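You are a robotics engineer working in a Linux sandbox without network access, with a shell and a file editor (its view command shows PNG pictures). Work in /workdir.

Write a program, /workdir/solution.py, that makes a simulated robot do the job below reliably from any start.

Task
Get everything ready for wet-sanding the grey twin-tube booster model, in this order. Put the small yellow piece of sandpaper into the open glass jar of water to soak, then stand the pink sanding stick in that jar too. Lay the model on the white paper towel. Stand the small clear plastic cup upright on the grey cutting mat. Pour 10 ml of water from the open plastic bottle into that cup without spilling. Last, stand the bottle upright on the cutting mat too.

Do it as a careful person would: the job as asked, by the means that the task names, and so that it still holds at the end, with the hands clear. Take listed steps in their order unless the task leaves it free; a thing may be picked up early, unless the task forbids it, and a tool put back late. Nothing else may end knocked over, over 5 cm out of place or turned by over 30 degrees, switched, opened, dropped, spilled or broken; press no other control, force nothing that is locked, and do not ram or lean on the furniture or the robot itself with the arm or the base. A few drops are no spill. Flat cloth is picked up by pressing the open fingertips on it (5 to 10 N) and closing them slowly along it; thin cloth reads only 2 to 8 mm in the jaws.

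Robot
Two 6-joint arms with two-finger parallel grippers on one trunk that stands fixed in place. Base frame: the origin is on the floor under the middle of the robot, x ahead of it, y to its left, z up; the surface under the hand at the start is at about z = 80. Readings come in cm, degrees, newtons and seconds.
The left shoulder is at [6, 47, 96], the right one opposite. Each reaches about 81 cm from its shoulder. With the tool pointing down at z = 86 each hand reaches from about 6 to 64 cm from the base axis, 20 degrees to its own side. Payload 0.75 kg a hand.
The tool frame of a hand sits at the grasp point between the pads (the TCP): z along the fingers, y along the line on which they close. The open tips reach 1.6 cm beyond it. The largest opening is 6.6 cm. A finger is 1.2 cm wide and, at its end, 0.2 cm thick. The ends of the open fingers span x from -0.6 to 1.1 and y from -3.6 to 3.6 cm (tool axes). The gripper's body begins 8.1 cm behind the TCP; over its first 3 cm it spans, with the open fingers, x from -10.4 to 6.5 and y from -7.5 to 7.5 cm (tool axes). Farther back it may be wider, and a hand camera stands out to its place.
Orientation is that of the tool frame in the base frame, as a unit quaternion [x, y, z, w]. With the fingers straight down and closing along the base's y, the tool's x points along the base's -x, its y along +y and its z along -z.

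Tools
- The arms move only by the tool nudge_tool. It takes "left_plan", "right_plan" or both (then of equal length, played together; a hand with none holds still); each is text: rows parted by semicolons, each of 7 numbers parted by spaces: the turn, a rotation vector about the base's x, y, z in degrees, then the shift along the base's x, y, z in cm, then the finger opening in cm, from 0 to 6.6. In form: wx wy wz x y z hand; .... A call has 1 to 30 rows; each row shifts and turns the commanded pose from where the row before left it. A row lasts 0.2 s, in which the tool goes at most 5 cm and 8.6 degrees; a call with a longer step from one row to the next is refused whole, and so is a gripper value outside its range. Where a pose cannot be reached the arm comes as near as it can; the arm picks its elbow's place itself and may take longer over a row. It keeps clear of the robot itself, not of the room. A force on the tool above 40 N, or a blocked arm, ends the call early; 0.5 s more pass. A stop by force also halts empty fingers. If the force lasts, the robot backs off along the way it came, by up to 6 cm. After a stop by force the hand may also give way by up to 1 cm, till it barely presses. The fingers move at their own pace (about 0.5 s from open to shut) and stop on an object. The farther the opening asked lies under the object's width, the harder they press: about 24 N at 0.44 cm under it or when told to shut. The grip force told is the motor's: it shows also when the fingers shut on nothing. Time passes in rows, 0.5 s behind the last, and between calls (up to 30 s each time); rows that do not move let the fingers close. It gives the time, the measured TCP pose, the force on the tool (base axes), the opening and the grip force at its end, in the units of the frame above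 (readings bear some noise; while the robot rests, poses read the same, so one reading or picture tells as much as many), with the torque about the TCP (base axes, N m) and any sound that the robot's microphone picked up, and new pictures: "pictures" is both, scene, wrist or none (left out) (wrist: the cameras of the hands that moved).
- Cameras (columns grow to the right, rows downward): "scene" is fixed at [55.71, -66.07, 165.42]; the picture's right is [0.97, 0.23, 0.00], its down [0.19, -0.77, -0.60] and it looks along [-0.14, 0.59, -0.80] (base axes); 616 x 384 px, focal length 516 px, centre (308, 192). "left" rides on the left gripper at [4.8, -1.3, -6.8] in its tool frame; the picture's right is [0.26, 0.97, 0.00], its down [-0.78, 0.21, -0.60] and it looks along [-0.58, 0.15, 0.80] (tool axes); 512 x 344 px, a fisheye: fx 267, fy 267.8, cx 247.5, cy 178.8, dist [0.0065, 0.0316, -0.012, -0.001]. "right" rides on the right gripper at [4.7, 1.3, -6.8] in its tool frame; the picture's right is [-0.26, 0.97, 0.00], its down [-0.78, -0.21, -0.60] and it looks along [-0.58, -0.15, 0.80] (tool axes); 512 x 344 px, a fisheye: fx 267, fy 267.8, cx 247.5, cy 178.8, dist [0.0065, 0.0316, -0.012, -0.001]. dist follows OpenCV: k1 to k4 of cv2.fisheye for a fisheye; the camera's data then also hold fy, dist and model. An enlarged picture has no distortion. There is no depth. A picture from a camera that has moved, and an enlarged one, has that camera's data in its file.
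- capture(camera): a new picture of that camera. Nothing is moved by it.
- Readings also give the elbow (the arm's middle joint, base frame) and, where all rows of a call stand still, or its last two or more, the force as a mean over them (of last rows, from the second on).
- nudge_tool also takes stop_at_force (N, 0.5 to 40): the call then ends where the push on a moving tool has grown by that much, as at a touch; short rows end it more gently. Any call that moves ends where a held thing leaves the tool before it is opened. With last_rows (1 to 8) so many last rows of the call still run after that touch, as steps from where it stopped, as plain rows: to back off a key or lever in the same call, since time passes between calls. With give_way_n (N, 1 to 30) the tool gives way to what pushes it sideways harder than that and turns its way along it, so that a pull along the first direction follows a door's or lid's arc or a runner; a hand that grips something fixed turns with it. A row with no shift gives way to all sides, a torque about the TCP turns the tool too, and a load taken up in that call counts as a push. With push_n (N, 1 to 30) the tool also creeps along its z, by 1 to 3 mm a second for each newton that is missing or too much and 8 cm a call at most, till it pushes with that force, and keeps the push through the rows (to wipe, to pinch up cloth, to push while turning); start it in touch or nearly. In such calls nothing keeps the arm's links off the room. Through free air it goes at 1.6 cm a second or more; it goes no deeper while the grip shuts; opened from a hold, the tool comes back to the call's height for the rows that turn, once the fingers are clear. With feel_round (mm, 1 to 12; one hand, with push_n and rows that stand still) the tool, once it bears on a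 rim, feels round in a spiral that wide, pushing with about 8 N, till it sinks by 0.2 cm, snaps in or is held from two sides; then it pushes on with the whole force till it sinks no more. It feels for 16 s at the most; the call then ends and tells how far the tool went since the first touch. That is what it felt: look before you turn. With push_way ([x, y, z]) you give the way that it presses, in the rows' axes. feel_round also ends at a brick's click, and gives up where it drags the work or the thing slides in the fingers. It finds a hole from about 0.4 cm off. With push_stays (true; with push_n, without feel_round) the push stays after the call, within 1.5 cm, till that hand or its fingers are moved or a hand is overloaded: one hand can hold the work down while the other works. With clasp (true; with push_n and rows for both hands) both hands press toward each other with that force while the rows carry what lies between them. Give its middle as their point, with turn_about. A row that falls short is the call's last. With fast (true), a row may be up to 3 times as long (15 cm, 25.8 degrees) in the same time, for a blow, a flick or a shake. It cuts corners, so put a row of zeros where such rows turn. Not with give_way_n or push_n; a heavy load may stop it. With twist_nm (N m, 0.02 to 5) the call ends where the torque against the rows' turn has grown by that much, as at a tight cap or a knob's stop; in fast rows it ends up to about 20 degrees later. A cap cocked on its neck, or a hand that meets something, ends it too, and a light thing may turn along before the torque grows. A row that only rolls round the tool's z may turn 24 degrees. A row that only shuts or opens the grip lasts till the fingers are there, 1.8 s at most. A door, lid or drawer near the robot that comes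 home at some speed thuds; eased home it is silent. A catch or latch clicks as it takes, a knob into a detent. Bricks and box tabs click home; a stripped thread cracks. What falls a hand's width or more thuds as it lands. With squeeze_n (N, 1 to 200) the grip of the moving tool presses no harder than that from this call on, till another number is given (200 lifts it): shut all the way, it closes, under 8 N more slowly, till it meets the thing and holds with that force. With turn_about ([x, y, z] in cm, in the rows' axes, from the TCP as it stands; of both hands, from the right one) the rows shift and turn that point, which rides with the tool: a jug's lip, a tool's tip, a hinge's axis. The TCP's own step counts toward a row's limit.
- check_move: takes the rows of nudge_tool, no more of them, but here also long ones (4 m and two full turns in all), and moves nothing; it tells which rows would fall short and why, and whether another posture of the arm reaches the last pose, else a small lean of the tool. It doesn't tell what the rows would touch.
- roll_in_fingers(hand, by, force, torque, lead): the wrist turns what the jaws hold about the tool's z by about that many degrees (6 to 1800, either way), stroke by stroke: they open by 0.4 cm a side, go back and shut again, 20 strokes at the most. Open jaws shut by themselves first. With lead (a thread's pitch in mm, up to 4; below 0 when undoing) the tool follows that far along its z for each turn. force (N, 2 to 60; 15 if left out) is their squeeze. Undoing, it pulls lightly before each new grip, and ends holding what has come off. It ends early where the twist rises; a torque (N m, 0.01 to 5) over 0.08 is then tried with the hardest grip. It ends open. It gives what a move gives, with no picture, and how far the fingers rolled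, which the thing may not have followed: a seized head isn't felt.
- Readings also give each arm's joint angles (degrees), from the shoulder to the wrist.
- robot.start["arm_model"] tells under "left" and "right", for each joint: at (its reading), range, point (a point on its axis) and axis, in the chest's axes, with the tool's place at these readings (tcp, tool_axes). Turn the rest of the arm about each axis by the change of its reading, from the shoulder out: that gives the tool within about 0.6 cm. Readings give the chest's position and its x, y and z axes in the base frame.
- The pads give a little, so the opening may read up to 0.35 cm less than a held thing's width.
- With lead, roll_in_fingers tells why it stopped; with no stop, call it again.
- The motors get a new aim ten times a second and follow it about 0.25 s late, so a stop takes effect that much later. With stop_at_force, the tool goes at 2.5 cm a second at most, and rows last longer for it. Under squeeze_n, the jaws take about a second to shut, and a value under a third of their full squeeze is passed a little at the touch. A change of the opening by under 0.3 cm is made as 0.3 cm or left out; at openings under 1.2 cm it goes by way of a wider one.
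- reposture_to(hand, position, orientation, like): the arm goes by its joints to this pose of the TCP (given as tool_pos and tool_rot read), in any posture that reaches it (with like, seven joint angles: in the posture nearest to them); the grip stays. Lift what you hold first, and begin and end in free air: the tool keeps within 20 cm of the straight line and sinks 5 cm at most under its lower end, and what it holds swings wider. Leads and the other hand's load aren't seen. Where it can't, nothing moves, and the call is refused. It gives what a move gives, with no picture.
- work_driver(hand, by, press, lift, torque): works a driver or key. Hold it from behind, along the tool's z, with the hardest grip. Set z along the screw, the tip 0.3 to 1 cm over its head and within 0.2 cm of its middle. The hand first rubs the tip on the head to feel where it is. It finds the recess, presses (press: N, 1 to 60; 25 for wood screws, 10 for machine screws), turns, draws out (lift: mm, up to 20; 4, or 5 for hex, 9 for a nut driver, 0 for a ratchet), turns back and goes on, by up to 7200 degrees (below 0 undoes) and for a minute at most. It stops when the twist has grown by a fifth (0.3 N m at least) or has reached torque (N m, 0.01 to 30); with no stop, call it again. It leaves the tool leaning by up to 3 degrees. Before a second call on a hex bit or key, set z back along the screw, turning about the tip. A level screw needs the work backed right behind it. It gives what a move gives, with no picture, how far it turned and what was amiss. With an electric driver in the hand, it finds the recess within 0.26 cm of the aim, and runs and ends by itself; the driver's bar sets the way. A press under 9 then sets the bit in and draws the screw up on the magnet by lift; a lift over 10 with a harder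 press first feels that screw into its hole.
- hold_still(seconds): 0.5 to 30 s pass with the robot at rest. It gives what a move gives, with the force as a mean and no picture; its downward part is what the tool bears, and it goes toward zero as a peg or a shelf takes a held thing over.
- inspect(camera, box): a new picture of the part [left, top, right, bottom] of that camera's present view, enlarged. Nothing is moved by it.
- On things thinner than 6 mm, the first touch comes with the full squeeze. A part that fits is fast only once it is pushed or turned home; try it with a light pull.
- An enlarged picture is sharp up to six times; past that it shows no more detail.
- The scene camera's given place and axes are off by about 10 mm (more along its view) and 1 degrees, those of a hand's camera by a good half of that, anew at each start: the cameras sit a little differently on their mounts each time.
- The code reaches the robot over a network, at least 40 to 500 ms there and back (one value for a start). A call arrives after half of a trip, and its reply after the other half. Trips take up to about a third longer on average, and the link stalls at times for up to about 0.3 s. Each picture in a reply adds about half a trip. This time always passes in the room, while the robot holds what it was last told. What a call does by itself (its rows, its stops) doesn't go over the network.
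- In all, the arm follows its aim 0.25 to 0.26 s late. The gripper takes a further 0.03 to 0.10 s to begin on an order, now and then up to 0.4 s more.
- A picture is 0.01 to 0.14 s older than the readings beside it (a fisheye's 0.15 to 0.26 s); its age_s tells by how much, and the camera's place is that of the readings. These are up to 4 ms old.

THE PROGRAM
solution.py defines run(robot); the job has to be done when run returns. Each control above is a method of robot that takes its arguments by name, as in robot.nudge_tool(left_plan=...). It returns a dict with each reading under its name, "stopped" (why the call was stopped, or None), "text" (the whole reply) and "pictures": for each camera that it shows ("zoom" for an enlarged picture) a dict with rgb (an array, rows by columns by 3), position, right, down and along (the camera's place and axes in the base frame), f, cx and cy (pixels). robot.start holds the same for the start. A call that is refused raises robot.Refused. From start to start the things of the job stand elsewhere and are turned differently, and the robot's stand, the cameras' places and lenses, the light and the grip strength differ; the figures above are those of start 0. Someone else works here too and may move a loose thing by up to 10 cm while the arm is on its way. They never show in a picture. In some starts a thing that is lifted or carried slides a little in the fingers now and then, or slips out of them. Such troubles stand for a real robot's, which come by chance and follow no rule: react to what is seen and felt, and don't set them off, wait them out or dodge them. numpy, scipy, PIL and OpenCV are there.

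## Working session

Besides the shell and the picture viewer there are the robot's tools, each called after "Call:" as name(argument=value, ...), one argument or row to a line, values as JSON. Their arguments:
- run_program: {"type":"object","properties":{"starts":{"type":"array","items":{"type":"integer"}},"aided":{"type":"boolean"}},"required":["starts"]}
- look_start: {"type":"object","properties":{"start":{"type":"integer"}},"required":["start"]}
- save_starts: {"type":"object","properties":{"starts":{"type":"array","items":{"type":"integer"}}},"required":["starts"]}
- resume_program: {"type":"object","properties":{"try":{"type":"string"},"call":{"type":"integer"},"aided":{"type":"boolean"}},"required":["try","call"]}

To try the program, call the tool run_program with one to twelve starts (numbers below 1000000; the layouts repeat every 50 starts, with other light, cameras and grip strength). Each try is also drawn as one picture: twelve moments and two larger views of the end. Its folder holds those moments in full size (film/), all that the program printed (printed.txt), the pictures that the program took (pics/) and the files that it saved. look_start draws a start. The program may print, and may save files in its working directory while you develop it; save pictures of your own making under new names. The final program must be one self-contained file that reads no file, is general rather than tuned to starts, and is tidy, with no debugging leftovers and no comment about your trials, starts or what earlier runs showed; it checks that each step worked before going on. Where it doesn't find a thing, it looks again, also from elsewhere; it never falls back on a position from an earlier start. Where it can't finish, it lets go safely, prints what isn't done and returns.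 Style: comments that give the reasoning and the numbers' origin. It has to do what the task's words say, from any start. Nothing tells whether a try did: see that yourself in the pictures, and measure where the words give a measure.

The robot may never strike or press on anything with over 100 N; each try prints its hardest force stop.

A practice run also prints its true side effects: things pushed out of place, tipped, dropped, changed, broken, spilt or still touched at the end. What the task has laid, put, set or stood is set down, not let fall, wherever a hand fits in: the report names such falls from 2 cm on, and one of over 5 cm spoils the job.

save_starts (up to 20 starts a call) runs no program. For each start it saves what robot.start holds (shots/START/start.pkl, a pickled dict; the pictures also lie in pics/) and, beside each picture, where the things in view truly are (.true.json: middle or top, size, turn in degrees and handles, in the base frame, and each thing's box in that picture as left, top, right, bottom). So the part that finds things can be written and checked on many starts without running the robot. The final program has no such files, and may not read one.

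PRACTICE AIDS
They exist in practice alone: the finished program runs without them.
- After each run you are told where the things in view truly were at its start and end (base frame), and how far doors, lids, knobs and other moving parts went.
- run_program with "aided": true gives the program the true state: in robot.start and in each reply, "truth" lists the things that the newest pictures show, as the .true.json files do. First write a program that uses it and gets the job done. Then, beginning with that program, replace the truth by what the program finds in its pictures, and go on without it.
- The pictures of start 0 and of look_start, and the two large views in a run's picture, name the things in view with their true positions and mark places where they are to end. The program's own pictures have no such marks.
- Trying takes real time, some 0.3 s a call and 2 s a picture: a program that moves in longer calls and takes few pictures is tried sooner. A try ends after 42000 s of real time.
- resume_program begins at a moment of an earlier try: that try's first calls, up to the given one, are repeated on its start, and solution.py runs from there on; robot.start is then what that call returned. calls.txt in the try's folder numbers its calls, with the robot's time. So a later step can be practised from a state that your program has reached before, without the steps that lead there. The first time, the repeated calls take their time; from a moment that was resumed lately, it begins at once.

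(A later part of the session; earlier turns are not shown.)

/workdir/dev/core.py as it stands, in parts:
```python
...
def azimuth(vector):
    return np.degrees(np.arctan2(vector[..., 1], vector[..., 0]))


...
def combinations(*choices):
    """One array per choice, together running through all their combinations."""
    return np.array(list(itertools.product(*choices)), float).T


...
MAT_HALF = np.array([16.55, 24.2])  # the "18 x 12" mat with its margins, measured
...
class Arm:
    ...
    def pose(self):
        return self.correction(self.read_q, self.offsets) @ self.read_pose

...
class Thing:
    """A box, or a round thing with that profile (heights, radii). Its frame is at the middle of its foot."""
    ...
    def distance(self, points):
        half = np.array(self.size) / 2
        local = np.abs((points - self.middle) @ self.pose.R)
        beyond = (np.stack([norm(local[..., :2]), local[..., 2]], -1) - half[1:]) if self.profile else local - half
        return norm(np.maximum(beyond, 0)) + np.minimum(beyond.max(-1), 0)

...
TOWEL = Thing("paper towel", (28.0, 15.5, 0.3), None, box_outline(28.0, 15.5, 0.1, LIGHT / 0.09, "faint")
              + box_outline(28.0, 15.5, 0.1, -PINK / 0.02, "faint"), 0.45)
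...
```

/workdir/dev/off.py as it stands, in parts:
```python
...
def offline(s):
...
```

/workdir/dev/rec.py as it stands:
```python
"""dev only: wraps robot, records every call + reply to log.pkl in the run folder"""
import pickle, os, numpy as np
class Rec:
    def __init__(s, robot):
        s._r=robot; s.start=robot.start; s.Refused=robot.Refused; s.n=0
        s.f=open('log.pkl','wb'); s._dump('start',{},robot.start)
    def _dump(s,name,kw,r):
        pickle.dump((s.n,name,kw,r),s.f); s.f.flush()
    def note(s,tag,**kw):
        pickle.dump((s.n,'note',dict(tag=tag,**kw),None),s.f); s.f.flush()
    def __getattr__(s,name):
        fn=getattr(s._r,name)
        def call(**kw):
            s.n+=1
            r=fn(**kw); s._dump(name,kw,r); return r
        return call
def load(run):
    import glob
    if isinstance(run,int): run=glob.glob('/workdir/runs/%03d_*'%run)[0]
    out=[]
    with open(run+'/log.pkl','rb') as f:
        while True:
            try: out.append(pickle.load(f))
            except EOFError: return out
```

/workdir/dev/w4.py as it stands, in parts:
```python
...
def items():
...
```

```bash
cd /workdir/dev; cat off.py; echo ------; cat t6.py; echo -----; cat t6.sh; echo ----; tail -50 t6_26.txt; echo ----; cat harness.py; echo -----; cat wrapper.py; echo ----; cat audit.py
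```

```text
"""offline bench from the saved truth (no robot)"""
from aid import *
import json
class Fake:
    """perfect tracking of the commanded pose"""
    class Refused(Exception): pass
    def __init__(s,st):
        s.start=st; s.arms={k:Arm(s,k) for k in ('left','right')}; s.cmd={k:a.tool(a.read_q) for k,a in s.arms.items()}; s.w=dict(left=6.6,right=6.6); s.t=0; s.trace=[]
    def reply(s):
        r=dict(time=s.t,stopped=None,pictures={})
        for k,a in s.arms.items():
            j=np.zeros(7); j[JOINTS]=a.solve(s.cmd[k])*a.signs; assert np.isfinite(j).all(),'aim out of reach'
            r.update({k+'_joint angles':j,k+'_tool_pos':s.cmd[k].p,k+'_tool_rot':Rotation.from_matrix(s.cmd[k].R).as_quat(),k+'_gripper_width':s.w[k],k+'_force':[0,0,0]})
        return r
    def nudge_tool(s,**kw):
        for k in s.arms:
            for row in (kw[k+'_plan'].split(';') if k+'_plan' in kw else []):
                v=np.array(row.split(),float); P=s.cmd[k]; s.cmd[k]=Pose(P.p+v[3:6],turn(v[:3])@P.R); s.w[k]=v[6]; s.t+=.2; s.trace.append((k,s.cmd[k]))
        s.t+=.7; return s.reply()
    def reposture_to(s,hand,position,orientation,like):
        s.cmd[hand]=Pose(np.array(position),Rotation.from_quat(orientation).as_matrix()); s.t+=2; return s.reply()
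    def hold_still(s,seconds): s.t+=seconds; return s.reply()
_st=None
def truth(s):
    T={}
    for c in ['left','right','scene']:
        for t in json.load(open(f'/workdir/shots/{s}/pics/000_{c}.true.json'))['things']:
            if 'centre' in t: T[t['name']]=t
    return T
def offline(s):
    global _st
    if _st is None:
        with open('/workdir/runs/009_start3/log.pkl','rb') as f: _st=pickle.load(f)[3]
    r=Fake(_st); T=truth(s)
    b=Bench.__new__(Bench); b.robot=r; b.left,b.right=b.arms=Arm(r,'left'),Arm(r,'right')
    c=np.array(T['twin booster model']['centre'])+[6.9,-4.6,0]; b.mat=flat_pose(c[0],c[1],80.2)
    I=flat_pose(0,0,0); b.things={k.name:true_thing(I,T[n]) for n,k in NAMES.items() if n in T and k is not TOWEL}
    b.towel=TOWEL.at(flat_pose(c[0]-26.2,c[1]-22.1,80,93.5))
    for a in b.arms: a.leads=lambda q:np.zeros((2,6)); a.reposture(b.parked(a))
    return b
------
from off import *
import time,sys
lean=lambda P:int(np.degrees(np.arccos(-P.R[2,2])).round())
def pick(P,kind,gr,goal,tag=''):
    b=P.bench; t=b.things[kind.name]; t0=time.process_time()
    w0,a,h=P.choose(t,gr,goal)
    if a is None:
        if kind.profile and not tag: return pick(P,kind,gr,P.relay_goal(t,gr,goal),'RELAY ')+pick(P,kind,gr,goal,' ')
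        raise Trouble(kind.name)
    g=t.pose@h; q=a.solve(g)
    G,w=goal(a,h,q); x=''
    if kind is BOTTLE and 'R' not in tag:
        (tw,tt),w2=P.pour_goal(a,h,q); qs=a.solve(pouring(b.things[CUP.name],tw,tt,np.arange(0,97,4.))@h)
        room=b.room(a,qs,WIDE_OPEN,None,[BOTTLE.name])
        away=abs(wrap(tw-azimuth(b.other(a).shoulder-b.things[CUP.name].pose.p)))
        x=f'pour {tw:.0f} {wrap(tt+azimuth(h.R[:,2])):.0f} away {away:.0f} w{w2:.1f} elbow {(qs[:,2]-a.crook).min():.0f} wrist {qs[:,4].min():.0f} ease {a.ease(qs).min():.1f} room {room.min():.1f} h{h.p[2]:.0f}'
    if kind is not MODEL: P.vacant.append(t.pose.p)
    if kind is PAPER: del b.things[kind.name]
    else: b.things[kind.name]=kind.at(G)
    return f'{tag}{kind.name[-5:]} {a.side[0]}{lean(g):2d} w{w:.1f} {(G.p-b.mat.p)[:2].round() if kind in (CUP,) else ""}{x} {time.process_time()-t0:.0f}s| ' if kind in (CUP,BOTTLE) else ''
for s in eval(sys.argv[1]):
    b=offline(s); P=Planner(b); b.things[TOWEL.name]=b.towel; o=''
    for k,gr,goal in ((PAPER,paper_grasps(),P.paper_goal),(STICK,stick_grasps(),P.stick_goal),(MODEL,model_grasps(),P.model_goal),(CUP,cup_grasps(),None),(BOTTLE,bottle_grasps(),P.pour_and_stand)):
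        try: o+=pick(P,k,gr,goal or P.cup_goal())
        except (Trouble,KeyError) as e: o+='!!'+str(e)+' | '
    print(s,b.mat.p[:2].round(),o,flush=True)
-----
(python3 t6.py "range(0,18)" > t3a.txt & python3 t6.py "range(18,35)" > t3b.txt; wait); cat t3a.txt t3b.txt
----
0 [ 67. -15.] cup l40 w0.7 [-12.  18.] 2s| ottle l72 w0.6 pour 240 45 away 15 w0.6 elbow 57 wrist 25 ease 9.0 room 2.0 h7 5s| 
1 [ 67. -20.] cup r10 w0.2 [-13.  10.] 1s| ottle r72 w0.1 pour 320 45 away 170 w0.1 elbow 77 wrist 16 ease 4.8 room 2.0 h7 6s| 
2 [ 67. -15.] cup r20 w-0.5 [-12.   8.] 1s| RELAY ottle l72 w0.0  1s|  ottle r84 w0.2 pour 30 45 away 103 w0.2 elbow 37 wrist 48 ease 5.1 room 1.1 h7 19s| 
3 [ 67. -15.] cup l40 w0.8 [-12.  18.] 3s| ottle l72 w0.6 pour 240 45 away 15 w0.6 elbow 57 wrist 25 ease 9.0 room 2.0 h7 7s| 
4 [ 67. -20.] cup r30 w0.7 [-12.  13.] 4s| ottle l72 w0.0 pour 240 60 away 21 w0.0 elbow 36 wrist 13 ease 1.7 room 0.3 h8 2s| 
5 [ 67. -15.] cup l30 w0.6 [-12.  18.] 2s| ottle l78 w0.1 pour 30 -45 away 165 w0.1 elbow 60 wrist 18 ease 7.4 room 2.0 h7 4s| 
6 [ 67. -20.] cup l40 w0.2 [-13.  18.] 0s| ottle l84 w0.3 pour 350 -60 away 127 w0.3 elbow 47 wrist 36 ease 5.5 room 2.0 h9 5s| 
7 [ 67. -20.] cup r40 w1.0 [-12.  13.] 1s| ottle r72 w0.5 pour 80 -60 away 53 w0.5 elbow 57 wrist 28 ease 7.5 room 1.9 h8 4s| 
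8 [ 67. -15.] cup r10 w-0.7 [-13.   7.] 1s| ottle l72 w0.1 pour 230 60 away 11 w0.1 elbow 39 wrist 18 ease 3.1 room 0.3 h8 4s| 
9 [ 67. -15.] cup l30 w0.6 [-13.  18.] 4s| ottle l78 w0.1 pour 30 -45 away 164 w0.1 elbow 64 wrist 17 ease 6.2 room 1.9 h7 4s| 
10 [ 67. -15.] cup l30 w0.6 [-13.  18.] 1s| ottle l72 w0.6 pour 240 45 away 14 w0.6 elbow 61 wrist 23 ease 10.3 room 2.0 h7 6s| 
11 [ 67. -20.] cup r40 w1.0 [-12.  13.] 3s| ottle l78 w0.1 pour 250 75 away 31 w0.1 elbow 50 wrist 21 ease 3.8 room 0.2 h7 5s| 
12 [ 67. -15.] cup r10 w-0.8 [-13.   7.] 0s| ottle l72 w0.1 pour 230 60 away 11 w0.1 elbow 40 wrist 17 ease 3.4 room 0.5 h7 5s| 
13 [ 72. -20.] cup l50 w0.0 [-13.  16.] 0s| ottle r78 w0.1 pour 330 45 away 166 w0.1 elbow 52 wrist 20 ease 8.7 room 1.0 h7 1s| 
14 [ 67. -15.] cup r50 w0.5 [-12.  18.] 1s| ottle l84 w-0.0 pour 230 45 away 5 w-0.0 elbow 43 wrist 21 ease 2.8 room 0.5 h7 5s| 
15 [ 67. -15.] cup r30 w0.9 [-12.   7.] 3s| ottle r65 w0.7 pour 120 -45 away 12 w0.7 elbow 64 wrist 25 ease 11.3 room 1.9 h7 6s| 
16 [ 67. -15.] cup l50 w0.5 [-12.  18.] 0s| ottle l72 w0.6 pour 240 45 away 15 w0.6 elbow 57 wrist 25 ease 9.0 room 2.0 h7 4s| 
17 [ 67. -15.] cup l30 w0.6 [-12.  18.] 0s| ottle l72 w0.6 pour 240 45 away 15 w0.6 elbow 57 wrist 25 ease 9.0 room 2.0 h7 4s| 
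18 [ 67. -15.] cup l40 w0.8 [-12.  18.] 2s| ottle l72 w0.6 pour 240 45 away 15 w0.6 elbow 57 wrist 25 ease 9.0 room 2.0 h7 4s| 
19 [ 67. -15.] cup r10 w-0.5 [-13.   7.] 0s| ottle r65 w0.7 pour 120 -45 away 11 w0.7 elbow 69 wrist 23 ease 12.0 room 1.9 h7 6s| 
20 [ 67. -15.] cup l40 w0.8 [-12.  18.] 2s| ottle l72 w0.6 pour 240 45 away 15 w0.6 elbow 57 wrist 25 ease 9.0 room 2.0 h7 9s| 
21 [ 67. -15.] cup l40 w0.8 [-12.  18.] 1s| ottle l72 w0.6 pour 240 45 away 15 w0.6 elbow 57 wrist 25 ease 9.0 room 2.0 h7 5s| 
22 [ 72. -20.] cup r30 w0.5 [-13.  13.] 1s| ottle r72 w0.1 pour 330 45 away 164 w0.1 elbow 55 wrist 18 ease 7.2 room 2.0 h7 2s| 
23 [ 67. -20.] cup l50 w0.4 [-12.  16.] 1s| ottle r72 w0.6 pour 120 -45 away 14 w0.6 elbow 59 wrist 24 ease 9.3 room 2.0 h7 6s| 
24 [ 67. -15.] cup r30 w0.8 [-12.   8.] 1s| ottle r72 w0.1 pour 320 45 away 173 w0.1 elbow 66 wrist 21 ease 9.6 room 1.0 h7 5s| 
25 [ 67. -10.] cup l30 w1.0 [-12.  18.] 3s| ottle l72 w0.6 pour 240 45 away 12 w0.6 elbow 66 wrist 20 ease 8.6 room 2.0 h7 7s| 
26 [ 72. -20.] cup r30 w0.5 [-13.  13.] 0s| ottle r72 w0.1 pour 120 -45 away 14 w0.1 elbow 52 wrist 25 ease 7.0 room 0.8 h7 2s| 
27 [ 67. -15.] cup r30 w0.5 [-12.   7.] 2s| ottle r65 w-0.1 pour 120 -45 away 12 w-0.1 elbow 64 wrist 26 ease 11.5 room 0.5 h8 16s| 
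28 [ 67. -20.] cup r10 w0.1 [-13.  10.] 1s| ottle l78 w0.1 pour 230 60 away 12 w0.1 elbow 36 wrist 15 ease 2.7 room 0.9 h7 5s| 
29 [ 72. -20.] cup r30 w0.5 [-13.  13.] 1s| ottle l78 w-0.1 pour 30 -60 away 173 w-0.1 elbow 30 wrist 15 ease 1.3 room 1.8 h7 1s| 
30 [ 67. -10.] cup r40 w0.2 [-12.  13.] 1s| ottle r65 w0.1 pour 330 60 away 168 w0.1 elbow 47 wrist 16 ease 4.6 room 0.6 h7 9s| 
31 [ 72. -20.] cup r30 w0.5 [-13.  13.] 0s| ottle l84 w-0.0 pour 260 75 away 43 w-0.0 elbow 37 wrist 30 ease 0.8 room 0.3 h9 1s| 
32 [ 67. -15.] cup l20 w0.0 [-13.  19.] 0s| ottle l72 w0.7 pour 240 45 away 13 w0.7 elbow 65 wrist 21 ease 9.9 room 2.0 h7 6s| 
33 [ 67. -15.] cup l40 w0.8 [-12.  18.] 4s| ottle l72 w0.6 pour 240 45 away 15 w0.6 elbow 57 wrist 25 ease 9.0 room 2.0 h7 7s| 
34 [ 72. -20.] cup r30 w0.5 [-13.  13.] 0s| ottle r72 w0.6 pour 110 -45 away 24 w0.6 elbow 55 wrist 24 ease 9.1 room 1.7 h8 3s| 
----
"""dev only: runs core.run with notes, truth logging and saved states"""
import core, pickle, time, glob, os, traceback, numpy as np, cv2
from core import *
np.set_printoptions(precision=2,suppress=True,linewidth=200)
LIMIT=16000
class Spy:
    def __init__(s,robot,n=0):
        s._r=robot; s.start=robot.start; s.Refused=robot.Refused; s.n=n; s.T={}; s.pics={}; s.f=open('notes.pkl','wb'); s.t=0; s.log=open('log.txt','w'); s.seen(robot.start); s.t0=time.time()
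    def seen(s,r):
        for t in (r.get('truth') or []):
            if 'centre' in t: s.T[t['name']]=t
        s.t=r.get('time',s.t)
        for k,p in (r.get('pictures') or {}).items(): s.pics[key(p['rgb'])]='%03d_%s'%(s.n,k)
    def __getattr__(s,name):
        fn=getattr(s._r,name)
        def call(**kw):
            if time.time()-s.t0>LIMIT: print('OUT OF REAL TIME',file=s.log,flush=True); raise KeyboardInterrupt
            s.n+=1; t=time.time(); r=fn(**kw); s.seen(r)
            side=[k[:-5] for k in kw if k.endswith('_plan')]; x=''
            if side: k=side[0]; x='%s rows %d pos %s F %s w %.2f'%(k,kw[k+'_plan'].count(';')+1,r[k+'_tool_pos'],r[k+'_force'],r[k+'_gripper_width'])
            extra=[l for l in r.get('text','').split('\n') if 'sound' in l or 'heard' in l]
            print(s.n,'%.1f real %.0f +%.1f'%(s.t,time.time()-s.t0,time.time()-t),name,kw.get('camera',''),x,r.get('stopped') or '',extra or '',file=s.log,flush=True)
            return r
        return call
    def note(s,tag,**kw):
        if 'views' in kw: kw['views']=[replace(v,rgb=s.pics.get(key(v.rgb),v.rgb)) for v in kw['views']]
        pickle.dump(dict(kw,tag=tag,call=s.n,t=s.t,truth=dict(s.T)),s.f); s.f.flush()
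        print('    #',tag,' '.join(f'{k}={short(v)}' for k,v in kw.items() if k not in('views','spots')),file=s.log,flush=True)
def key(rgb): return np.asarray(rgb[::37,::41]).astype(np.uint8).tobytes()
def short(v):
    if isinstance(v,Thing): return str(v.pose.p)+('%.0f'%azimuth(v.pose.R[:,0]) if v.turning else '')
    if isinstance(v,Pose): return str(v.p)
    if isinstance(v,tuple): return '/'.join(short(x) for x in v)
    if isinstance(v,(float,np.floating)): return '%.2f'%v
    return str(v)
def owners(job): return [job.bench,*job.bench.arms]
def save(job,robot):
    for o in owners(job): o.robot=None
    pickle.dump(job,open('state_%03d.pkl'%robot.n,'wb'))
    for o in owners(job): o.robot=robot
def restore(path,robot):
    job=pickle.load(open(path,'rb'))
    for o in owners(job): o.robot=robot
    for n,t in job.things.items():
        for k in KINDS:
            if k.name==n and k.size==t.size: job.things[n]=k.at(t.pose)
    return job
KINDS=(PAPER,FOLDED_PAPER,STICK,TOWEL,MODEL,JAR,CUP,BOTTLE)
def spy(robot,n=0):
    robot=Spy(robot,n); core.note=robot.note
    def p(*a): print(*a); print('  >>',*a,file=robot.log,flush=True)
    core.print=p
    if not hasattr(Job,'_attempt'): Job._attempt=Job.attempt
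    def attempt(job,kind,*a):
        save(job,robot); robot.note('step',name=kind.name,mat=job.bench.mat.p); Job._attempt(job,kind,*a)
    Job.attempt=attempt
    return robot
def dry():
    """everything but the water: tilts only to 45 degrees"""
    def run(self,amount):
        held=self.arm.held
        view,seen,sure=self.cup_view(); self.things[CUP.name]=seen; c=cup_content(view,seen); core.note('level',content=c[0],clear=c[1])
        self.aim_lip(45); self.tilt_to(0,.8); self.arm.held=held; self.poured=amount
    Pour.run=run
def only(count):
    """stop after the first steps"""
    def work(self,left):
        for step in self.steps()[:count]: self.attempt(*step)
        core.note('end')
    Job.work=work
def splash(dose=14):
    """experiment: starts near the known onset and takes a wide picture after each dip"""
    core.DOSE=dose
    known=pickle.load(open('/workdir/dev/onsets.pkl','rb'))
    work=Job.work
    def begin(job,left):
        b,j=job.things['bottle'].pose.p[:2],job.things['jar'].pose.p[:2]
        k=min(known.values(),key=lambda v:norm(b-v[1])+norm(j-v[2])); job.pour.peak=k[0]-2.0+6
        work(job,left)
    Job.work=begin
    measure=Pour.measure
    def m(s,view):
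        try: return measure(s,view)
        finally:
            v=s.bench.close_ups(s.cup.pose.p,13,[s.watcher]); core.note('wide',views=v,thing=s.cup,bottle=s.arm.load,toward=s.toward,tool=s.arm.pose)
    Pour.measure=m
    dip=Pour.dip
    def d(s,tilt):
        if not hasattr(s,'first'):
            s.first=1; v=s.bench.close_ups(s.cup.pose.p,13,[s.watcher]); core.note('wide',views=v,thing=s.cup,bottle=s.arm.load,toward=s.toward,tool=s.arm.pose)
        dip(s,tilt)
    Pour.dip=d
-----
import sys; sys.path.insert(0,'/workdir/dev')
import core, harness
def run(robot):
    core.run(harness.spy(robot))
----
"""judge the end state of harness runs from the logged truth"""
from nv import *
import re
for d in sorted(sum((glob.glob('/workdir/runs/%s_*'%p) for p in sys.argv[1].split(',')),[])):
    if not os.path.exists(d+'/notes.pkl'): continue
    run=d.split('/')[-1].replace('start',''); ns=read(run)
    if not ns: continue
    T=ns[-1]['truth']; log=open(d+'/log.txt').read(); bad=[]
    try:
        j=np.array(T['rinse jar']['centre']); p=T['curled sandpaper']; s=T['fine sanding stick']; m=T['twin booster model']; tw=T['paper towel']
        if norm((p['centre']-j)[:2])>1.5 or p['centre'][2]>83.5: bad.append('PAPER %s'%(np.array(p['centre'])-[*j[:2],80]))
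        if norm((s['centre']-j)[:2])>2.7 or s['foot_top_z'][0]<80.3 or s['foot_top_z'][0]>83 or s['centre'][2]<86: bad.append('STICK %s %s'%(np.array(s['centre'])-[*j[:2],80],s['foot_top_z']))
        if norm((np.array(m['centre'])-tw['centre'])[:2])>3: bad.append('MODEL')
        for k,z in (('water cup',82.1),('water bottle',88.3)):
            if abs(T[k]['centre'][2]-z)>0.12 or T[k]['centre'][0]<52: bad.append(k.upper()+str(T[k]['centre']))
    except KeyError as e: bad.append('no '+str(e))
    said=[l.strip()[3:] for l in log.split('\n') if '>>' in l and not re.search('done: |calibrated',l)]
    ins=len([n for n in ns if n['tag']=='in'])
    print(run,'OK' if not bad else bad,'ins',ins,'| '.join(x[:70] for x in said))
```

```bash
cd /workdir/dev; cat nv.py; echo -----; cat v3.py; echo -----; cat v4.py; echo ----; cat v5.py; echo ----; cat v6.py; echo; cat ../src/b_mat.py | head -40; ls ../runs | tail -30; ls ../shots | tr '\n' ' '
```

```text
"""show noted views with the fitted outlines: nv.py RUN_START 'python filter on n' cols width"""
from harness import *; from plot import grid
import sys
def read(run):
    d=glob.glob('/workdir/runs/'+run.replace('_','_start'))[0]; out=[]
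    with open(d+'/notes.pkl','rb') as f:
        while True:
            try: n=pickle.load(f)
            except EOFError: return out
            n['dir']=d; out.append(n)
import functools
@functools.lru_cache(None)
def files(d):
    calls=[int(l.split()[0]) for l in open(d+'/log.txt') if ' inspect ' in l and l[0].isdigit()]
    return dict(zip(['%03d_zoom'%c for c in calls],sorted(glob.glob(d+'/pics/*_zoom.png'))[-len(calls):]))
def views(n):
    return [replace(v,rgb=cv2.imread(files(n['dir'])[v.rgb])[...,::-1].astype(np.float32)) if isinstance(v.rgb,str) else v for v in n.get('views',[])]
def bgr(v): return np.ascontiguousarray(np.clip(v.rgb,0,255).astype(np.uint8)[...,::-1])
def draw(im,v,pts,col=(0,0,255),r=1.2):
    for u in v.pixel(np.asarray(pts).reshape(-1,3)):
        if abs(u).max()<5000: cv2.circle(im,(int(round(u[0]*8)),int(round(u[1]*8))),int(r*8),col,-1,cv2.LINE_AA,3)
    return im
def fresh(t):
    return [k for k in KINDS if k.name==t.name and k.size==t.size][0].at(t.pose)
def outline(t): return t.pose.place(np.vstack([e.points for e in fresh(t).outline]))
def tile(im,text,W):
    h,w=im.shape[:2]; s=min(W/w,W*.75/h); im=cv2.resize(im,None,fx=s,fy=s,interpolation=cv2.INTER_AREA); o=np.zeros((int(W*.75)+1,W+1,3),np.uint8); o[:im.shape[0],:im.shape[1]]=im
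    cv2.putText(o,text,(4,14),0,.45,(0,0,255),1); return o
def picture(n,v,W,marks=True):
    im=bgr(v)
    for k,c in (('stayed',(0,200,0)),('moved',(0,0,255))):
        if k in n and marks: draw(im,v,outline(n[k][0]),c)
    if 'spots' in n and marks: draw(im,v,n['spots'],(255,0,0),.7)
    return tile(im,'%s %d %s %s'%(n['dir'].split('start')[1],n['call'],n['tag'],n.get('name','')[-6:]),W)
if __name__=='__main__':
    cols,W=int(sys.argv[3]),int(sys.argv[4]); ims=[]
    for run in sys.argv[1].split(','):
        for n in read(run):
            if eval(sys.argv[2],dict(norm=norm,tag=n['tag'],name=n.get('name',''),call=n['call'],n=n)): ims+=[picture(n,v,W,len(sys.argv)<6) for v in views(n)]
    print(len(ims)); cv2.imwrite('/workdir/dev/m.png',grid(ims[:24],cols))
-----
from nv import *
def at_note(run,state,k,tag='held',name=None):
    ns=read(run); job=restore(ns[0]['dir']+'/state_%03d.pkl'%state,None)
    n=[n for n in ns if n['tag']==tag and n.get('name')==name][k]
    return job,n,ns
def setq(arm,q):
    arm.read_q=q-arm.offsets; arm.read_pose=arm.tool(arm.read_q)
if __name__=='__main__':
    job,n,ns=at_note('045_179',123,0,name='model'); b=job.bench; a=b.right
    setq(b.left,b.parked(b.left)); setq(a,a.solve(n['tool'])); a.held=MODEL.at(n['tool'].inverse()@n['thing'].pose); del b.things['model']; a.opening=0
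    print({k:t.pose.p for k,t in b.things.items()}, 'q',a.q,'ease',a.ease(a.q),'lean',np.degrees(np.arccos(-a.pose.R[2,2])),'limits',a.limits)
    pose,w=job.planner.model_goal(a,a.hold,a.q); g=pose.shifted(LIFT*UP)@a.hold; print(w,g.p,a.solve(g))
    ends=[a.pose,g]; other=b.left.outline(b.left.q)
    for height in np.arange(86,HIGH+20,3):
        up,over=(b.raised(a,e,height) for e in ends)
        rise,descent=a.solve(ends[0].toward(up,1.5)),a.solve(over.toward(ends[1],1.5)); across=a.solve(up.toward(over,1.5))
        path=np.vstack([rise,across,descent]); e=a.ease(path)
        room=b.room(a,np.nan_to_num(path),a.opening,a.held.points)
        k=np.nanargmin(room); P=a.tool(path[k]); pts=P.place(a.held.points)
        print(height,up.p,over.p,'ease %.1f'%e.min(),e.argmin(),len(rise),len(across),path[e.argmin()],'jump %.0f'%np.nanmax(np.abs(np.diff(path,axis=0))),'room %.1f'%room.min(),k,{nm:round(t.distance(pts).min(),1) for nm,t in b.things.items() if t.distance(pts).min()<3})
-----
from v3 import *
job,n,ns=at_note('045_163',193,0,name='bottle'); b=job.bench; a=b.left; P=job.planner
setq(b.right,b.parked(b.right)); setq(a,b.parked(a))
t=b.things['bottle']; gr=bottle_grasps()
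for arm in b.arms:
    c=P.pick_comfort(arm,t,gr); print(arm.side,(c>0).sum(),c.max())
import core
def spy_best(comfort,cost):
    worth=np.where(comfort>0,comfort-cost,IMPOSSIBLE-1); k=worth.argmax(); last[:]=[comfort[k],np.broadcast_to(cost,comfort.shape)[k],(comfort>0).sum(),comfort.max()]
    return k,worth.max()
last=[]; core.best_option=spy_best
for goal in (P.pour_and_stand,P.bottle_goal):
    w,arm,h=P.choose(t,gr,goal); q=arm.solve(t.pose@h); G,w2=P.bottle_goal(arm,h,q); print(goal.__name__,w,arm.side,h.p,np.degrees(np.arccos(-h.R[2,2])),G.p,w2,last,arm.solve(G@h))
for m in [m for m in ns if m['tag']=='held' and m['name']=='bottle'][:4]:
    h=(m['tool'].inverse()@m['thing'].pose).inverse(); G,w2=P.bottle_goal(a,h,a.solve(m['tool'])); print(h.p,np.degrees(np.arccos(-h.R[2,2])),w2,last)
print(b.things['cup'].pose.p,b.mat.p,P.vacant)
----
from nv import *
for d in sorted(sum((glob.glob('/workdir/runs/%s_*'%p) for p in '031,032,035,044,045'.split(',')),[])):
    run=d.split('/')[-1].replace('start',''); ns=read(run); o=''
    for i,n in enumerate(ns):
        if n['tag']=='gauge' and n['name']=='sanding stick':
            s=n['truth']['fine sanding stick']; t=n['thing']; ext=s['foot_top_z'][1]-s['foot_top_z'][0]
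            a=np.arange(0,86,.2); true=a[np.abs(14*np.sin(np.radians(a))+.8*np.cos(np.radians(a))-ext).argmin()]
            sl=lambda t:np.degrees(np.arcsin(abs(t.pose.R[2,0])))
            tool=[m for m in ns[:i] if m['tag']=='held'][-1]['tool']
            o+=' | %.2f>%.2f %s slope %.0f>%.0f true %.0f dz %.1f'%(n['before'],n['moved'][1],n['best'].round(1),sl(t),sl(n['moved'][0]),true,s['centre'][2]-t.middle[2])
            if sl(t)>30: o+=' hand %.0f'%np.degrees(np.arccos(-tool.R[2,2]))
    print(run,o)
----
from nv import *
ims=[]
for d in sorted(sum((glob.glob('/workdir/runs/%s_*'%p) for p in '044,045'.split(',')),[])):
    run=d.split('/')[-1].replace('start',''); ns=read(run); o=''
    for i,n in enumerate(ns):
        if n['tag']=='gauge' and n['name']=='sanding stick':
            s=n['truth']['fine sanding stick']; t=n['thing']; ext=s['foot_top_z'][1]-s['foot_top_z'][0]
            a=np.arange(0,86,.2); true=a[np.abs(14*np.sin(np.radians(a))+.8*np.cos(np.radians(a))-ext).argmin()]
            sl=lambda P:np.degrees(np.arcsin(abs(P.R[2,0])))
            tool=[m for m in ns[:i] if m['tag']=='held'][-1]['tool']; H=tool.inverse()@t.pose; vs=views(n)
            L=H.R[:,0]; N=H.R[:,2]
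            def place(slide,swing,yaw,side):
                return tool@Pose(np.multiply.outer(side,Y),spin(1,swing)@turn(np.multiply.outer(yaw,N)))@H.shifted(np.multiply.outer(slide,L))
            tried=combinations(np.arange(-4,4.1,.5),np.arange(-28,29,2),(0,),(0,)).T
            b,sure=fit_outline(vs,STICK.outline,place,tried,(1,5,5,0),(.4,.25,.12),2)
            yaw0=np.degrees(np.arcsin(H.R[1,0]*np.sign(H.R[1,1])))
            o+=' | old %.2f e%+3.0f new %.2f e%+3.0f %s yaw0 %.1f'%(n['moved'][1],sl(n['moved'][0].pose)-true,sure,sl(place(*b))-true,b[:3].round(1),yaw0)
            if run=='044_102' or abs(sl(place(*b))-true)>3:
                v=vs[-1]; im=draw(bgr(v),v,outline(t),(0,200,0)); ims.append(tile(draw(im,v,outline(t.at(place(*b)))),run+' %d'%n['call'],600))
    print(run,o)
cv2.imwrite('m.png',grid(ims[:9],3))

# ---------------------------------------------------------------- the mat as a ruler

INCH = 2.54
MAT_HALF = np.array([16.55, 24.2])  # the "18 x 12" mat with its margins, measured
FINGER_GREY = 45                    # the robot is darker than this, the mat is lighter


def mat_marks():
    """Points on the mat's print, their normals (toward the lighter side) and which are thin lines.

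    The print is an inch grid with concentric squares of 2, 4, 6 and 8 inches in the middle.
    """
    marks = []
    for normal in (X, -X, Y, -Y):
        along = np.cross(UP, normal)
        for half, sign in ((1, 1), (2, -1), (3, 1), (4, -1)):
            marks += [((normal * half + along * t) * INCH, normal * sign, 0)
                      for t in np.arange(0.25 - half, half, 0.5)]
        reach, length = abs(normal[:2] @ MAT_HALF), abs(along[:2] @ MAT_HALF) - 1.6
        marks += [(normal * reach + along * t, normal, 0) for t in np.arange(-length, length, 1.5)]
    for normal, along, lines, length in ((X, Y, 5, 8), (Y, X, 8, 5)):
        marks += [((normal * i + along * t) * INCH, normal, 1) for i in range(-lines, lines + 1)
                  for t in np.arange(0.25 - length, length, 0.5) if max(abs(i), abs(t)) > 4.1]
    points, normals, thin = map(np.array, zip(*marks))
    return points, normals, thin.astype(bool)


MAT_POINTS, MAT_NORMALS, MAT_THIN = mat_marks()


def mat_is_light(points):
    """Where the squares' print, or the bench round the mat, is light."""
    ring = np.abs(points[..., :2]).max(-1) / INCH
    return ((ring < 4) & (ring % 2 > 1)) | (np.abs(points[..., :2]) > MAT_HALF).any(-1)


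def match_mat(view, guess, reach, yaws):
    """The mat's rough pose in this view, by matching its light and dark areas."""
    cell = 0.5
    pattern = mat_is_light(plane_grid(18, 26, cell)).astype(np.float32)
038_start129
039_start129
040_start129
041_start129
042_start129
043_start129
044_start101
044_start102
044_start104
044_start105
044_start108
044_start113
044_start117
044_start119
044_start127
044_start129
044_start132
044_start133
045_start151
045_start155
045_start156
045_start159
045_start161
045_start163
045_start164
045_start172
045_start174
045_start179
045_start180
045_start181
0 1 10 11 12 13 14 15 16 17 18 19 2 20 21 22 23 24 25 26 27 28 29 3 30 31 32 33 34 4 5 6 7 8 9 
```

```bash
cd /workdir/dev; cat aid.py; python3 - <<'E'
from off import *
import itertools
np.set_printoptions(precision=1,suppress=True,linewidth=200)
L=[offline(s) for s in range(35)]
for s,b in enumerate(L):
    print(s,b.mat.p[:2],' '.join('%s %s%s'%(k[:5],t.pose.p[:2],'%.0f'%azimuth(t.pose.R[:,0]) if t.turning else '') for k,t in b.things.items()))
for b in L: b.things[TOWEL.name]=b.towel; b.things['mat']=Thing('mat',(*(2*MAT_HALF),.2),pose=b.mat)
for a,c in itertools.combinations(L[0].things,2):
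    d=[b.things[a].distance(b.things[c].points).min() for b in L if a in b.things and c in b.things]
    print(a,'|',c,np.sort(d)[:4])
E
```

```text
"""dev only: truth mapped into the calibrated world, saved calibration for resumed runs"""
from core import *; from rec import Rec
import pickle,os
np.set_printoptions(precision=2,suppress=True,linewidth=200)
NAMES={'curled sandpaper':PAPER,'fine sanding stick':STICK,'twin booster model':MODEL,'paper towel':TOWEL,'rinse jar':JAR,'water cup':CUP,'water bottle':BOTTLE}
def gauge(mat,T):
    if 'twin booster model' in T: c=np.array(T['twin booster model']['centre'])+[6.9,-4.6,0]
    else: c=np.array(T['curled sandpaper']['centre'])+[33.7,1.6,0]
    m=flat_pose(mat.p[0],mat.p[1],mat.p[2],wrap(azimuth(mat.R[:,0]),180))
    return m@flat_pose(c[0],c[1],80.2).inverse()
def true_thing(G,t):
    k=NAMES[t['name']]
    if 'own_corners' in t:
        c=np.array(t['own_corners']); e=[c[1]-c[0],c[3]-c[0]]; yaw=azimuth(max(e,key=norm)); z=80
    else: yaw=t['yaw']; z=t['foot_top_z'][0]
    return k.at(G@flat_pose(t['centre'][0],t['centre'][1],z,yaw))
class Spy(Rec):
    """keeps the newest truth"""
    def __init__(s,robot):
        s.T={}; super().__init__(robot); s.T0=dict(s.T)
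    def _dump(s,name,kw,r):
        super()._dump(name,kw,r)
        s.last=r
        for t in (r.get('truth') or []):
            if 'centre' in t: s.T[t['name']]=t
def show(robot,*names):
    robot.capture(camera='scene')
    for n in names:
        t=robot.T[n]; print('   TRUE',n,{k:v for k,v in t.items() if k not in('name','box','size','corners')})
from rec import load
def resumed(robot,run):
    """Bench for a resumed run, from the calibration that the run saved"""
    run='/workdir/runs/'+run; C=pickle.load(open(run+'/cal.pkl','rb'))
    import glob
    for other in sorted(glob.glob('/workdir/runs/*_'+run.split('_')[-1]+'/log.pkl')):
        with open(other,'rb') as f: st=pickle.load(f)[3]
        if st['time']==0: break
    now=robot.start; robot.start=st
    b=Bench.__new__(Bench); b.robot=robot; b.left,b.right=b.arms=Arm(robot,'left'),Arm(robot,'right')
    b.mat,b.scene,b.things=C['mat'],C['scene'],C['things']
    r=robot.hold_still(seconds=.5)
    for a,(o,m) in zip(b.arms,C['cal']):
        a.offsets,a.mount=o,m; a.read(r); a.reposture(a.q)
    return b,C['G']
0 [ 67.2 -14.9] sandp [ 33.5 -16.5]-124 sandi [31.9  6.3]-98 model [ 60.3 -10.3]-126 jar [34.8 -9.7] cup [45.5  7.7] bottl [43.5 -3.9]
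1 [ 67.2 -19.9] sandp [ 33.5 -21.5]-124 sandi [27.1  0.3]-149 model [ 60.3 -15.3]-126 jar [ 44.6 -23.8] cup [39.1 -4.8] bottl [34.8 11.2]
2 [ 67.2 -14.9] sandp [ 33.5 -16.5]-124 sandi [ 23.2 -12.9]67 model [ 60.3 -10.3]-126 jar [44.2 -3.1] cup [34.4  3. ] bottl [45.5 12.6]
3 [ 67.2 -15. ] sandp [ 33.5 -16.5]-124 sandi [29.   6.8]-133 model [ 60.3 -10.4]-126 jar [ 41.7 -13.8] cup [45.5 -2.8] bottl [38.4 22.2]
4 [ 67.2 -19.9] sandp [ 33.5 -21.5]-124 sandi [31.6  1.5]-96 model [ 60.3 -15.3]-126 jar [ 45.2 -13.5] cup [43.3  0.7] bottl [43.8 12.4]
5 [ 67.2 -14.9] sandp [ 33.5 -16.5]-124 sandi [27.5  7.4]102 model [ 60.3 -10.3]-126 jar [ 43.2 -17.6] cup [41.8 -2.7] bottl [46.5 19.4]
6 [ 67.2 -19.9] sandp [ 33.5 -21.5]-124 sandi [ 25.7 -10.1]147 model [ 60.3 -15.3]-126 jar [ 42.5 -20.3] cup [45.5  7.7] bottl [41.9 -4.6]
7 [ 67.2 -20. ] sandp [ 33.5 -21.5]-124 sandi [24.5  1.5]-127 model [ 60.3 -15.4]-126 jar [ 35.3 -14.4] cup [33.7  5.4] bottl [42.5  3.9]
8 [ 67.2 -14.9] sandp [ 33.5 -16.5]-124 sandi [30.   8.1]-3 model [ 60.3 -10.3]-126 jar [ 44.8 -13.3] cup [35.9 -1. ] bottl [45.1 12.8]
9 [ 67.2 -15. ] sandp [ 33.5 -16.5]-124 sandi [32.2  3.4]91 model [ 60.3 -10.4]-126 jar [ 44.9 -18. ] cup [45.2 -1.8] bottl [45.1 18.1]
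10 [ 67.2 -15. ] sandp [ 33.5 -16.5]-124 sandi [26.   5.7]-94 model [ 60.3 -10.4]-126 jar [32.3 -8.5] cup [39.6  1.7] bottl [41.2 22.2]
11 [ 67.2 -20. ] sandp [ 33.5 -21.5]-124 sandi [25.3 -9.7]89 model [ 60.3 -15.4]-126 jar [ 42.1 -20.3] cup [ 33.7 -11.9] bottl [38.4 -2.6]
12 [ 67.2 -15. ] sandp [ 33.5 -16.5]-124 sandi [31.2  2.8]164 model [ 60.3 -10.4]-126 jar [27.5 -9.3] cup [42.4 -8.1] bottl [45.  14.1]
13 [ 72.2 -20. ] sandp [ 38.5 -21.5]-124 sandi [30.4 -1.6]-120 model [ 65.3 -15.4]-126 jar [ 40.1 -10.5] cup [41.3 -0.4] bottl [48.  15.2]
14 [ 67.2 -14.9] sandp [ 33.5 -16.5]-124 sandi [25.6  7.7]140 model [ 60.3 -10.3]-126 jar [38.  -6.2] cup [46.9  7.5] bottl [45.6 15.8]
15 [ 67.2 -14.9] sandp [ 33.5 -16.5]-124 sandi [ 25.1 -16.3]59 model [ 60.3 -10.3]-126 jar [ 41.2 -13.3] cup [41.3  1.2] bottl [27.1  5.9]
16 [ 67.2 -14.9] sandp [ 33.5 -16.5]-124 sandi [25.  -6.5]140 model [ 60.3 -10.3]-126 jar [42.1 -7. ] cup [46.9 12.3] bottl [38.9 17.7]
17 [ 67.2 -14.9] sandp [ 33.5 -16.5]-124 sandi [ 33.5 -10.6]-11 model [ 60.3 -10.3]-126 jar [37.4  2.9] cup [45.9  3.8] bottl [41.7 19.8]
18 [ 67.2 -15. ] sandp [ 33.5 -16.5]-124 sandi [28.  -7.5]-163 model [ 60.3 -10.4]-126 jar [45.5 -9.1] cup [39.7  1.9] bottl [37.7 15.7]
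19 [ 67.2 -14.9] sandp [ 33.5 -16.5]-124 sandi [24.8 10.4]89 model [ 60.3 -10.3]-126 jar [33.8 -2.7] cup [ 41.7 -13.3] bottl [43.4 -0.1]
20 [ 67.2 -15. ] sandp [ 33.5 -16.5]-124 sandi [26.6  5.9]-143 model [ 60.3 -10.4]-126 jar [30.4 -7.3] cup [39.8 -2.8] bottl [30.3 18.9]
21 [ 67.2 -14.9] sandp [ 33.5 -16.5]-124 sandi [27.2  4.6]-22 model [ 60.3 -10.3]-126 jar [ 40.5 -11.8] cup [43.  -1.7] bottl [38.2 14.8]
22 [ 72.2 -20. ] sandp [ 38.5 -21.5]-124 sandi [ 29.8 -15.2]-119 model [ 65.3 -15.4]-126 jar [ 50.2 -21.5] cup [45.  -7.5] bottl [40.3  7.4]
23 [ 67.2 -20. ] sandp [ 33.5 -21.5]-124 sandi [27.3 -7.2]-77 model [ 60.3 -15.4]-126 jar [ 35.3 -10.3] cup [38.5 -2.6] bottl [27.2 10.4]
24 [ 67.2 -14.9] sandp [ 33.5 -16.5]-124 sandi [29.2  1.3]5 model [ 60.3 -10.3]-126 jar [ 40.1 -13.7] cup [46.5  0.7] bottl [40.4  9.9]
25 [ 67.2 -10. ] sandp [ 33.5 -11.5]-124 sandi [27.5  7.3]145 model [60.3 -5.4]-126 jar [43.7 -6.6] cup [40.8  3.7] bottl [43.5 26.5]
26 [ 72.2 -19.9] sandp [ 38.5 -21.5]-124 sandi [ 34.2 -10. ]53 model [ 65.3 -15.3]-126 jar [ 47.4 -17.2] cup [50.5 -4.3] bottl [45.2  6.5]
27 [ 67.2 -15. ] sandp [ 33.5 -16.5]-124 sandi [24.9 11.4]82 model [ 60.3 -10.4]-126 jar [45.6 -5.7] cup [31.8 -6.1] bottl [38.5  3.2]
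28 [ 67.2 -20. ] sandp [ 33.5 -21.5]-124 sandi [ 25.5 -12.4]52 model [ 60.3 -15.4]-126 jar [ 45.3 -21.4] cup [39. -8.] bottl [34.1 11.3]
29 [ 72.2 -20. ] sandp [ 38.5 -21.5]-124 sandi [ 34.4 -14.7]15 model [ 65.3 -15.4]-126 jar [ 46.  -23.5] cup [44.1 -4.6] bottl [41.9 18.5]
30 [ 67.2 -10. ] sandp [ 33.5 -11.5]-124 sandi [28.2 11.6]114 model [60.3 -5.4]-126 jar [44.2 -8.3] cup [45.6  3.1] bottl [45.4 12.8]
31 [ 72.2 -20. ] sandp [ 38.5 -21.5]-124 sandi [ 30.3 -15.5]82 model [ 65.3 -15.4]-126 jar [ 39.7 -12.9] cup [43.4 -4.5] bottl [45.8 16.2]
32 [ 67.2 -14.9] sandp [ 33.5 -16.5]-124 sandi [29.5 -1.7]-147 model [ 60.3 -10.3]-126 jar [42.6 -9.4] cup [47.2 12.7] bottl [27.5 13.1]
33 [ 67.2 -14.9] sandp [ 33.5 -16.5]-124 sandi [27.5  1.3]-12 model [ 60.3 -10.3]-126 jar [28.2 -6.2] cup [44.2 -0.9] bottl [38.6 24.1]
34 [ 72.2 -20. ] sandp [ 38.5 -21.5]-124 sandi [30.6 -2.2]3 model [ 65.3 -15.4]-126 jar [ 44.2 -13.4] cup [42.6 -3.1] bottl [39.8  4.4]
sandpaper | sanding stick [2.1 3.9 4.1 4.6]
sandpaper | model [14.6 14.6 14.6 14.6]
sandpaper | jar [1.1 1.3 1.6 2.5]
sandpaper | cup [4.2 5.  6.  7.9]
sandpaper | bottle [10.6 13.4 13.6 13.7]
sandpaper | paper towel [4.1 4.1 4.1 4.1]
sandpaper | mat [14.4 14.4 14.4 14.4]
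sanding stick | model [11.4 16.6 19.1 20.7]
sanding stick | jar [3.2 3.3 5.1 6.3]
sanding stick | cup [2.7 3.2 5.2 5.7]
sanding stick | bottle [2.7 3.7 5.1 5.2]
sanding stick | paper towel [ 9.   9.4 10.2 11.7]
sanding stick | mat [10.1 12.5 13.6 14.3]
model | jar [2.5 2.6 2.9 3.6]
model | cup [ 7.5  9.8 10.4 10.8]
model | bottle [10.5 12.8 14.4 15.9]
model | paper towel [6.1 6.1 6.1 6.1]
model | mat [-0.2 -0.2 -0.2 -0.2]
jar | cup [3.1 3.3 3.9 4.9]
jar | bottle [4.  4.4 5.3 9.7]
jar | paper towel [1.  1.6 1.9 2.3]
jar | mat [2.1 2.2 2.4 2.5]
cup | bottle [2.8 3.  3.5 4.3]
cup | paper towel [ 7.3 12.6 14.3 15.2]
cup | mat [1.5 1.9 2.5 2.5]
bottle | paper towel [15.8 19.6 20.2 22.5]
bottle | mat [2.2 3.  3.5 4.1]
paper towel | mat [1.8 1.8 1.8 1.8]
```

```bash
cd /workdir/dev; python3 v4.py; grep -h "truly\|from where it was taken" ../runs/04[45]_*/log.txt ../runs/03[125]_*/log.txt | sort | uniq -c | sort -k5 | head -50
```

```text
left 121 1.0
right 16 0.18780301497133287
pour_and_stand -0.1161822669528507 left [0.37 0.   8.48] 78.0 [58.96 -8.17 80.35] -0.23618226695285074 [np.float64(0.01381773304714926), np.float64(0.25), np.int64(1), np.float64(0.01381773304714926)] [ -49.48   64.4    46.3   122.25   15.44 -126.02]
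bottle_goal -0.41618226695285065 left [0.37 0.   8.48] 78.0 [58.96 -8.17 80.35] -0.23618226695285074 [np.float64(0.01381773304714926), np.float64(0.25), np.int64(1), np.float64(0.01381773304714926)] [ -49.48   64.4    46.3   122.25   15.44 -126.02]
[ 0.51 -0.07  8.52] 78.29608183059823 -9.0 [np.float64(-0.0), np.float64(0.25), np.int64(0), np.float64(-0.0)]
[ 0.44 -0.07  8.35] 78.74607056065173 -9.0 [np.float64(-0.0), np.float64(0.25), np.int64(0), np.float64(-0.0)]
[ 0.44 -0.07  8.35] 78.74607056065172 -9.0 [np.float64(-0.0), np.float64(0.25), np.int64(0), np.float64(-0.0)]
[ 0.47 -0.13  8.5 ] 78.13744567166815 -9.0 [np.float64(-0.0), np.float64(0.25), np.int64(0), np.float64(-0.0)]
[58.93 -0.01 80.2 ] [ 72.24 -19.53  80.35] [array([ 38.58, -21.02,  80.  ]), array([30.31, -1.39, 80.  ]), array([41.23, -0.07, 80.  ])]
      1   >> the bottle is 1.3 cm from where it was taken to be
      1   >> the bottle is 1.7 cm from where it was taken to be
      1   >> the model is 1.8 cm from where it was taken to be
      1   >> the model is 6.1 cm from where it was taken to be
```

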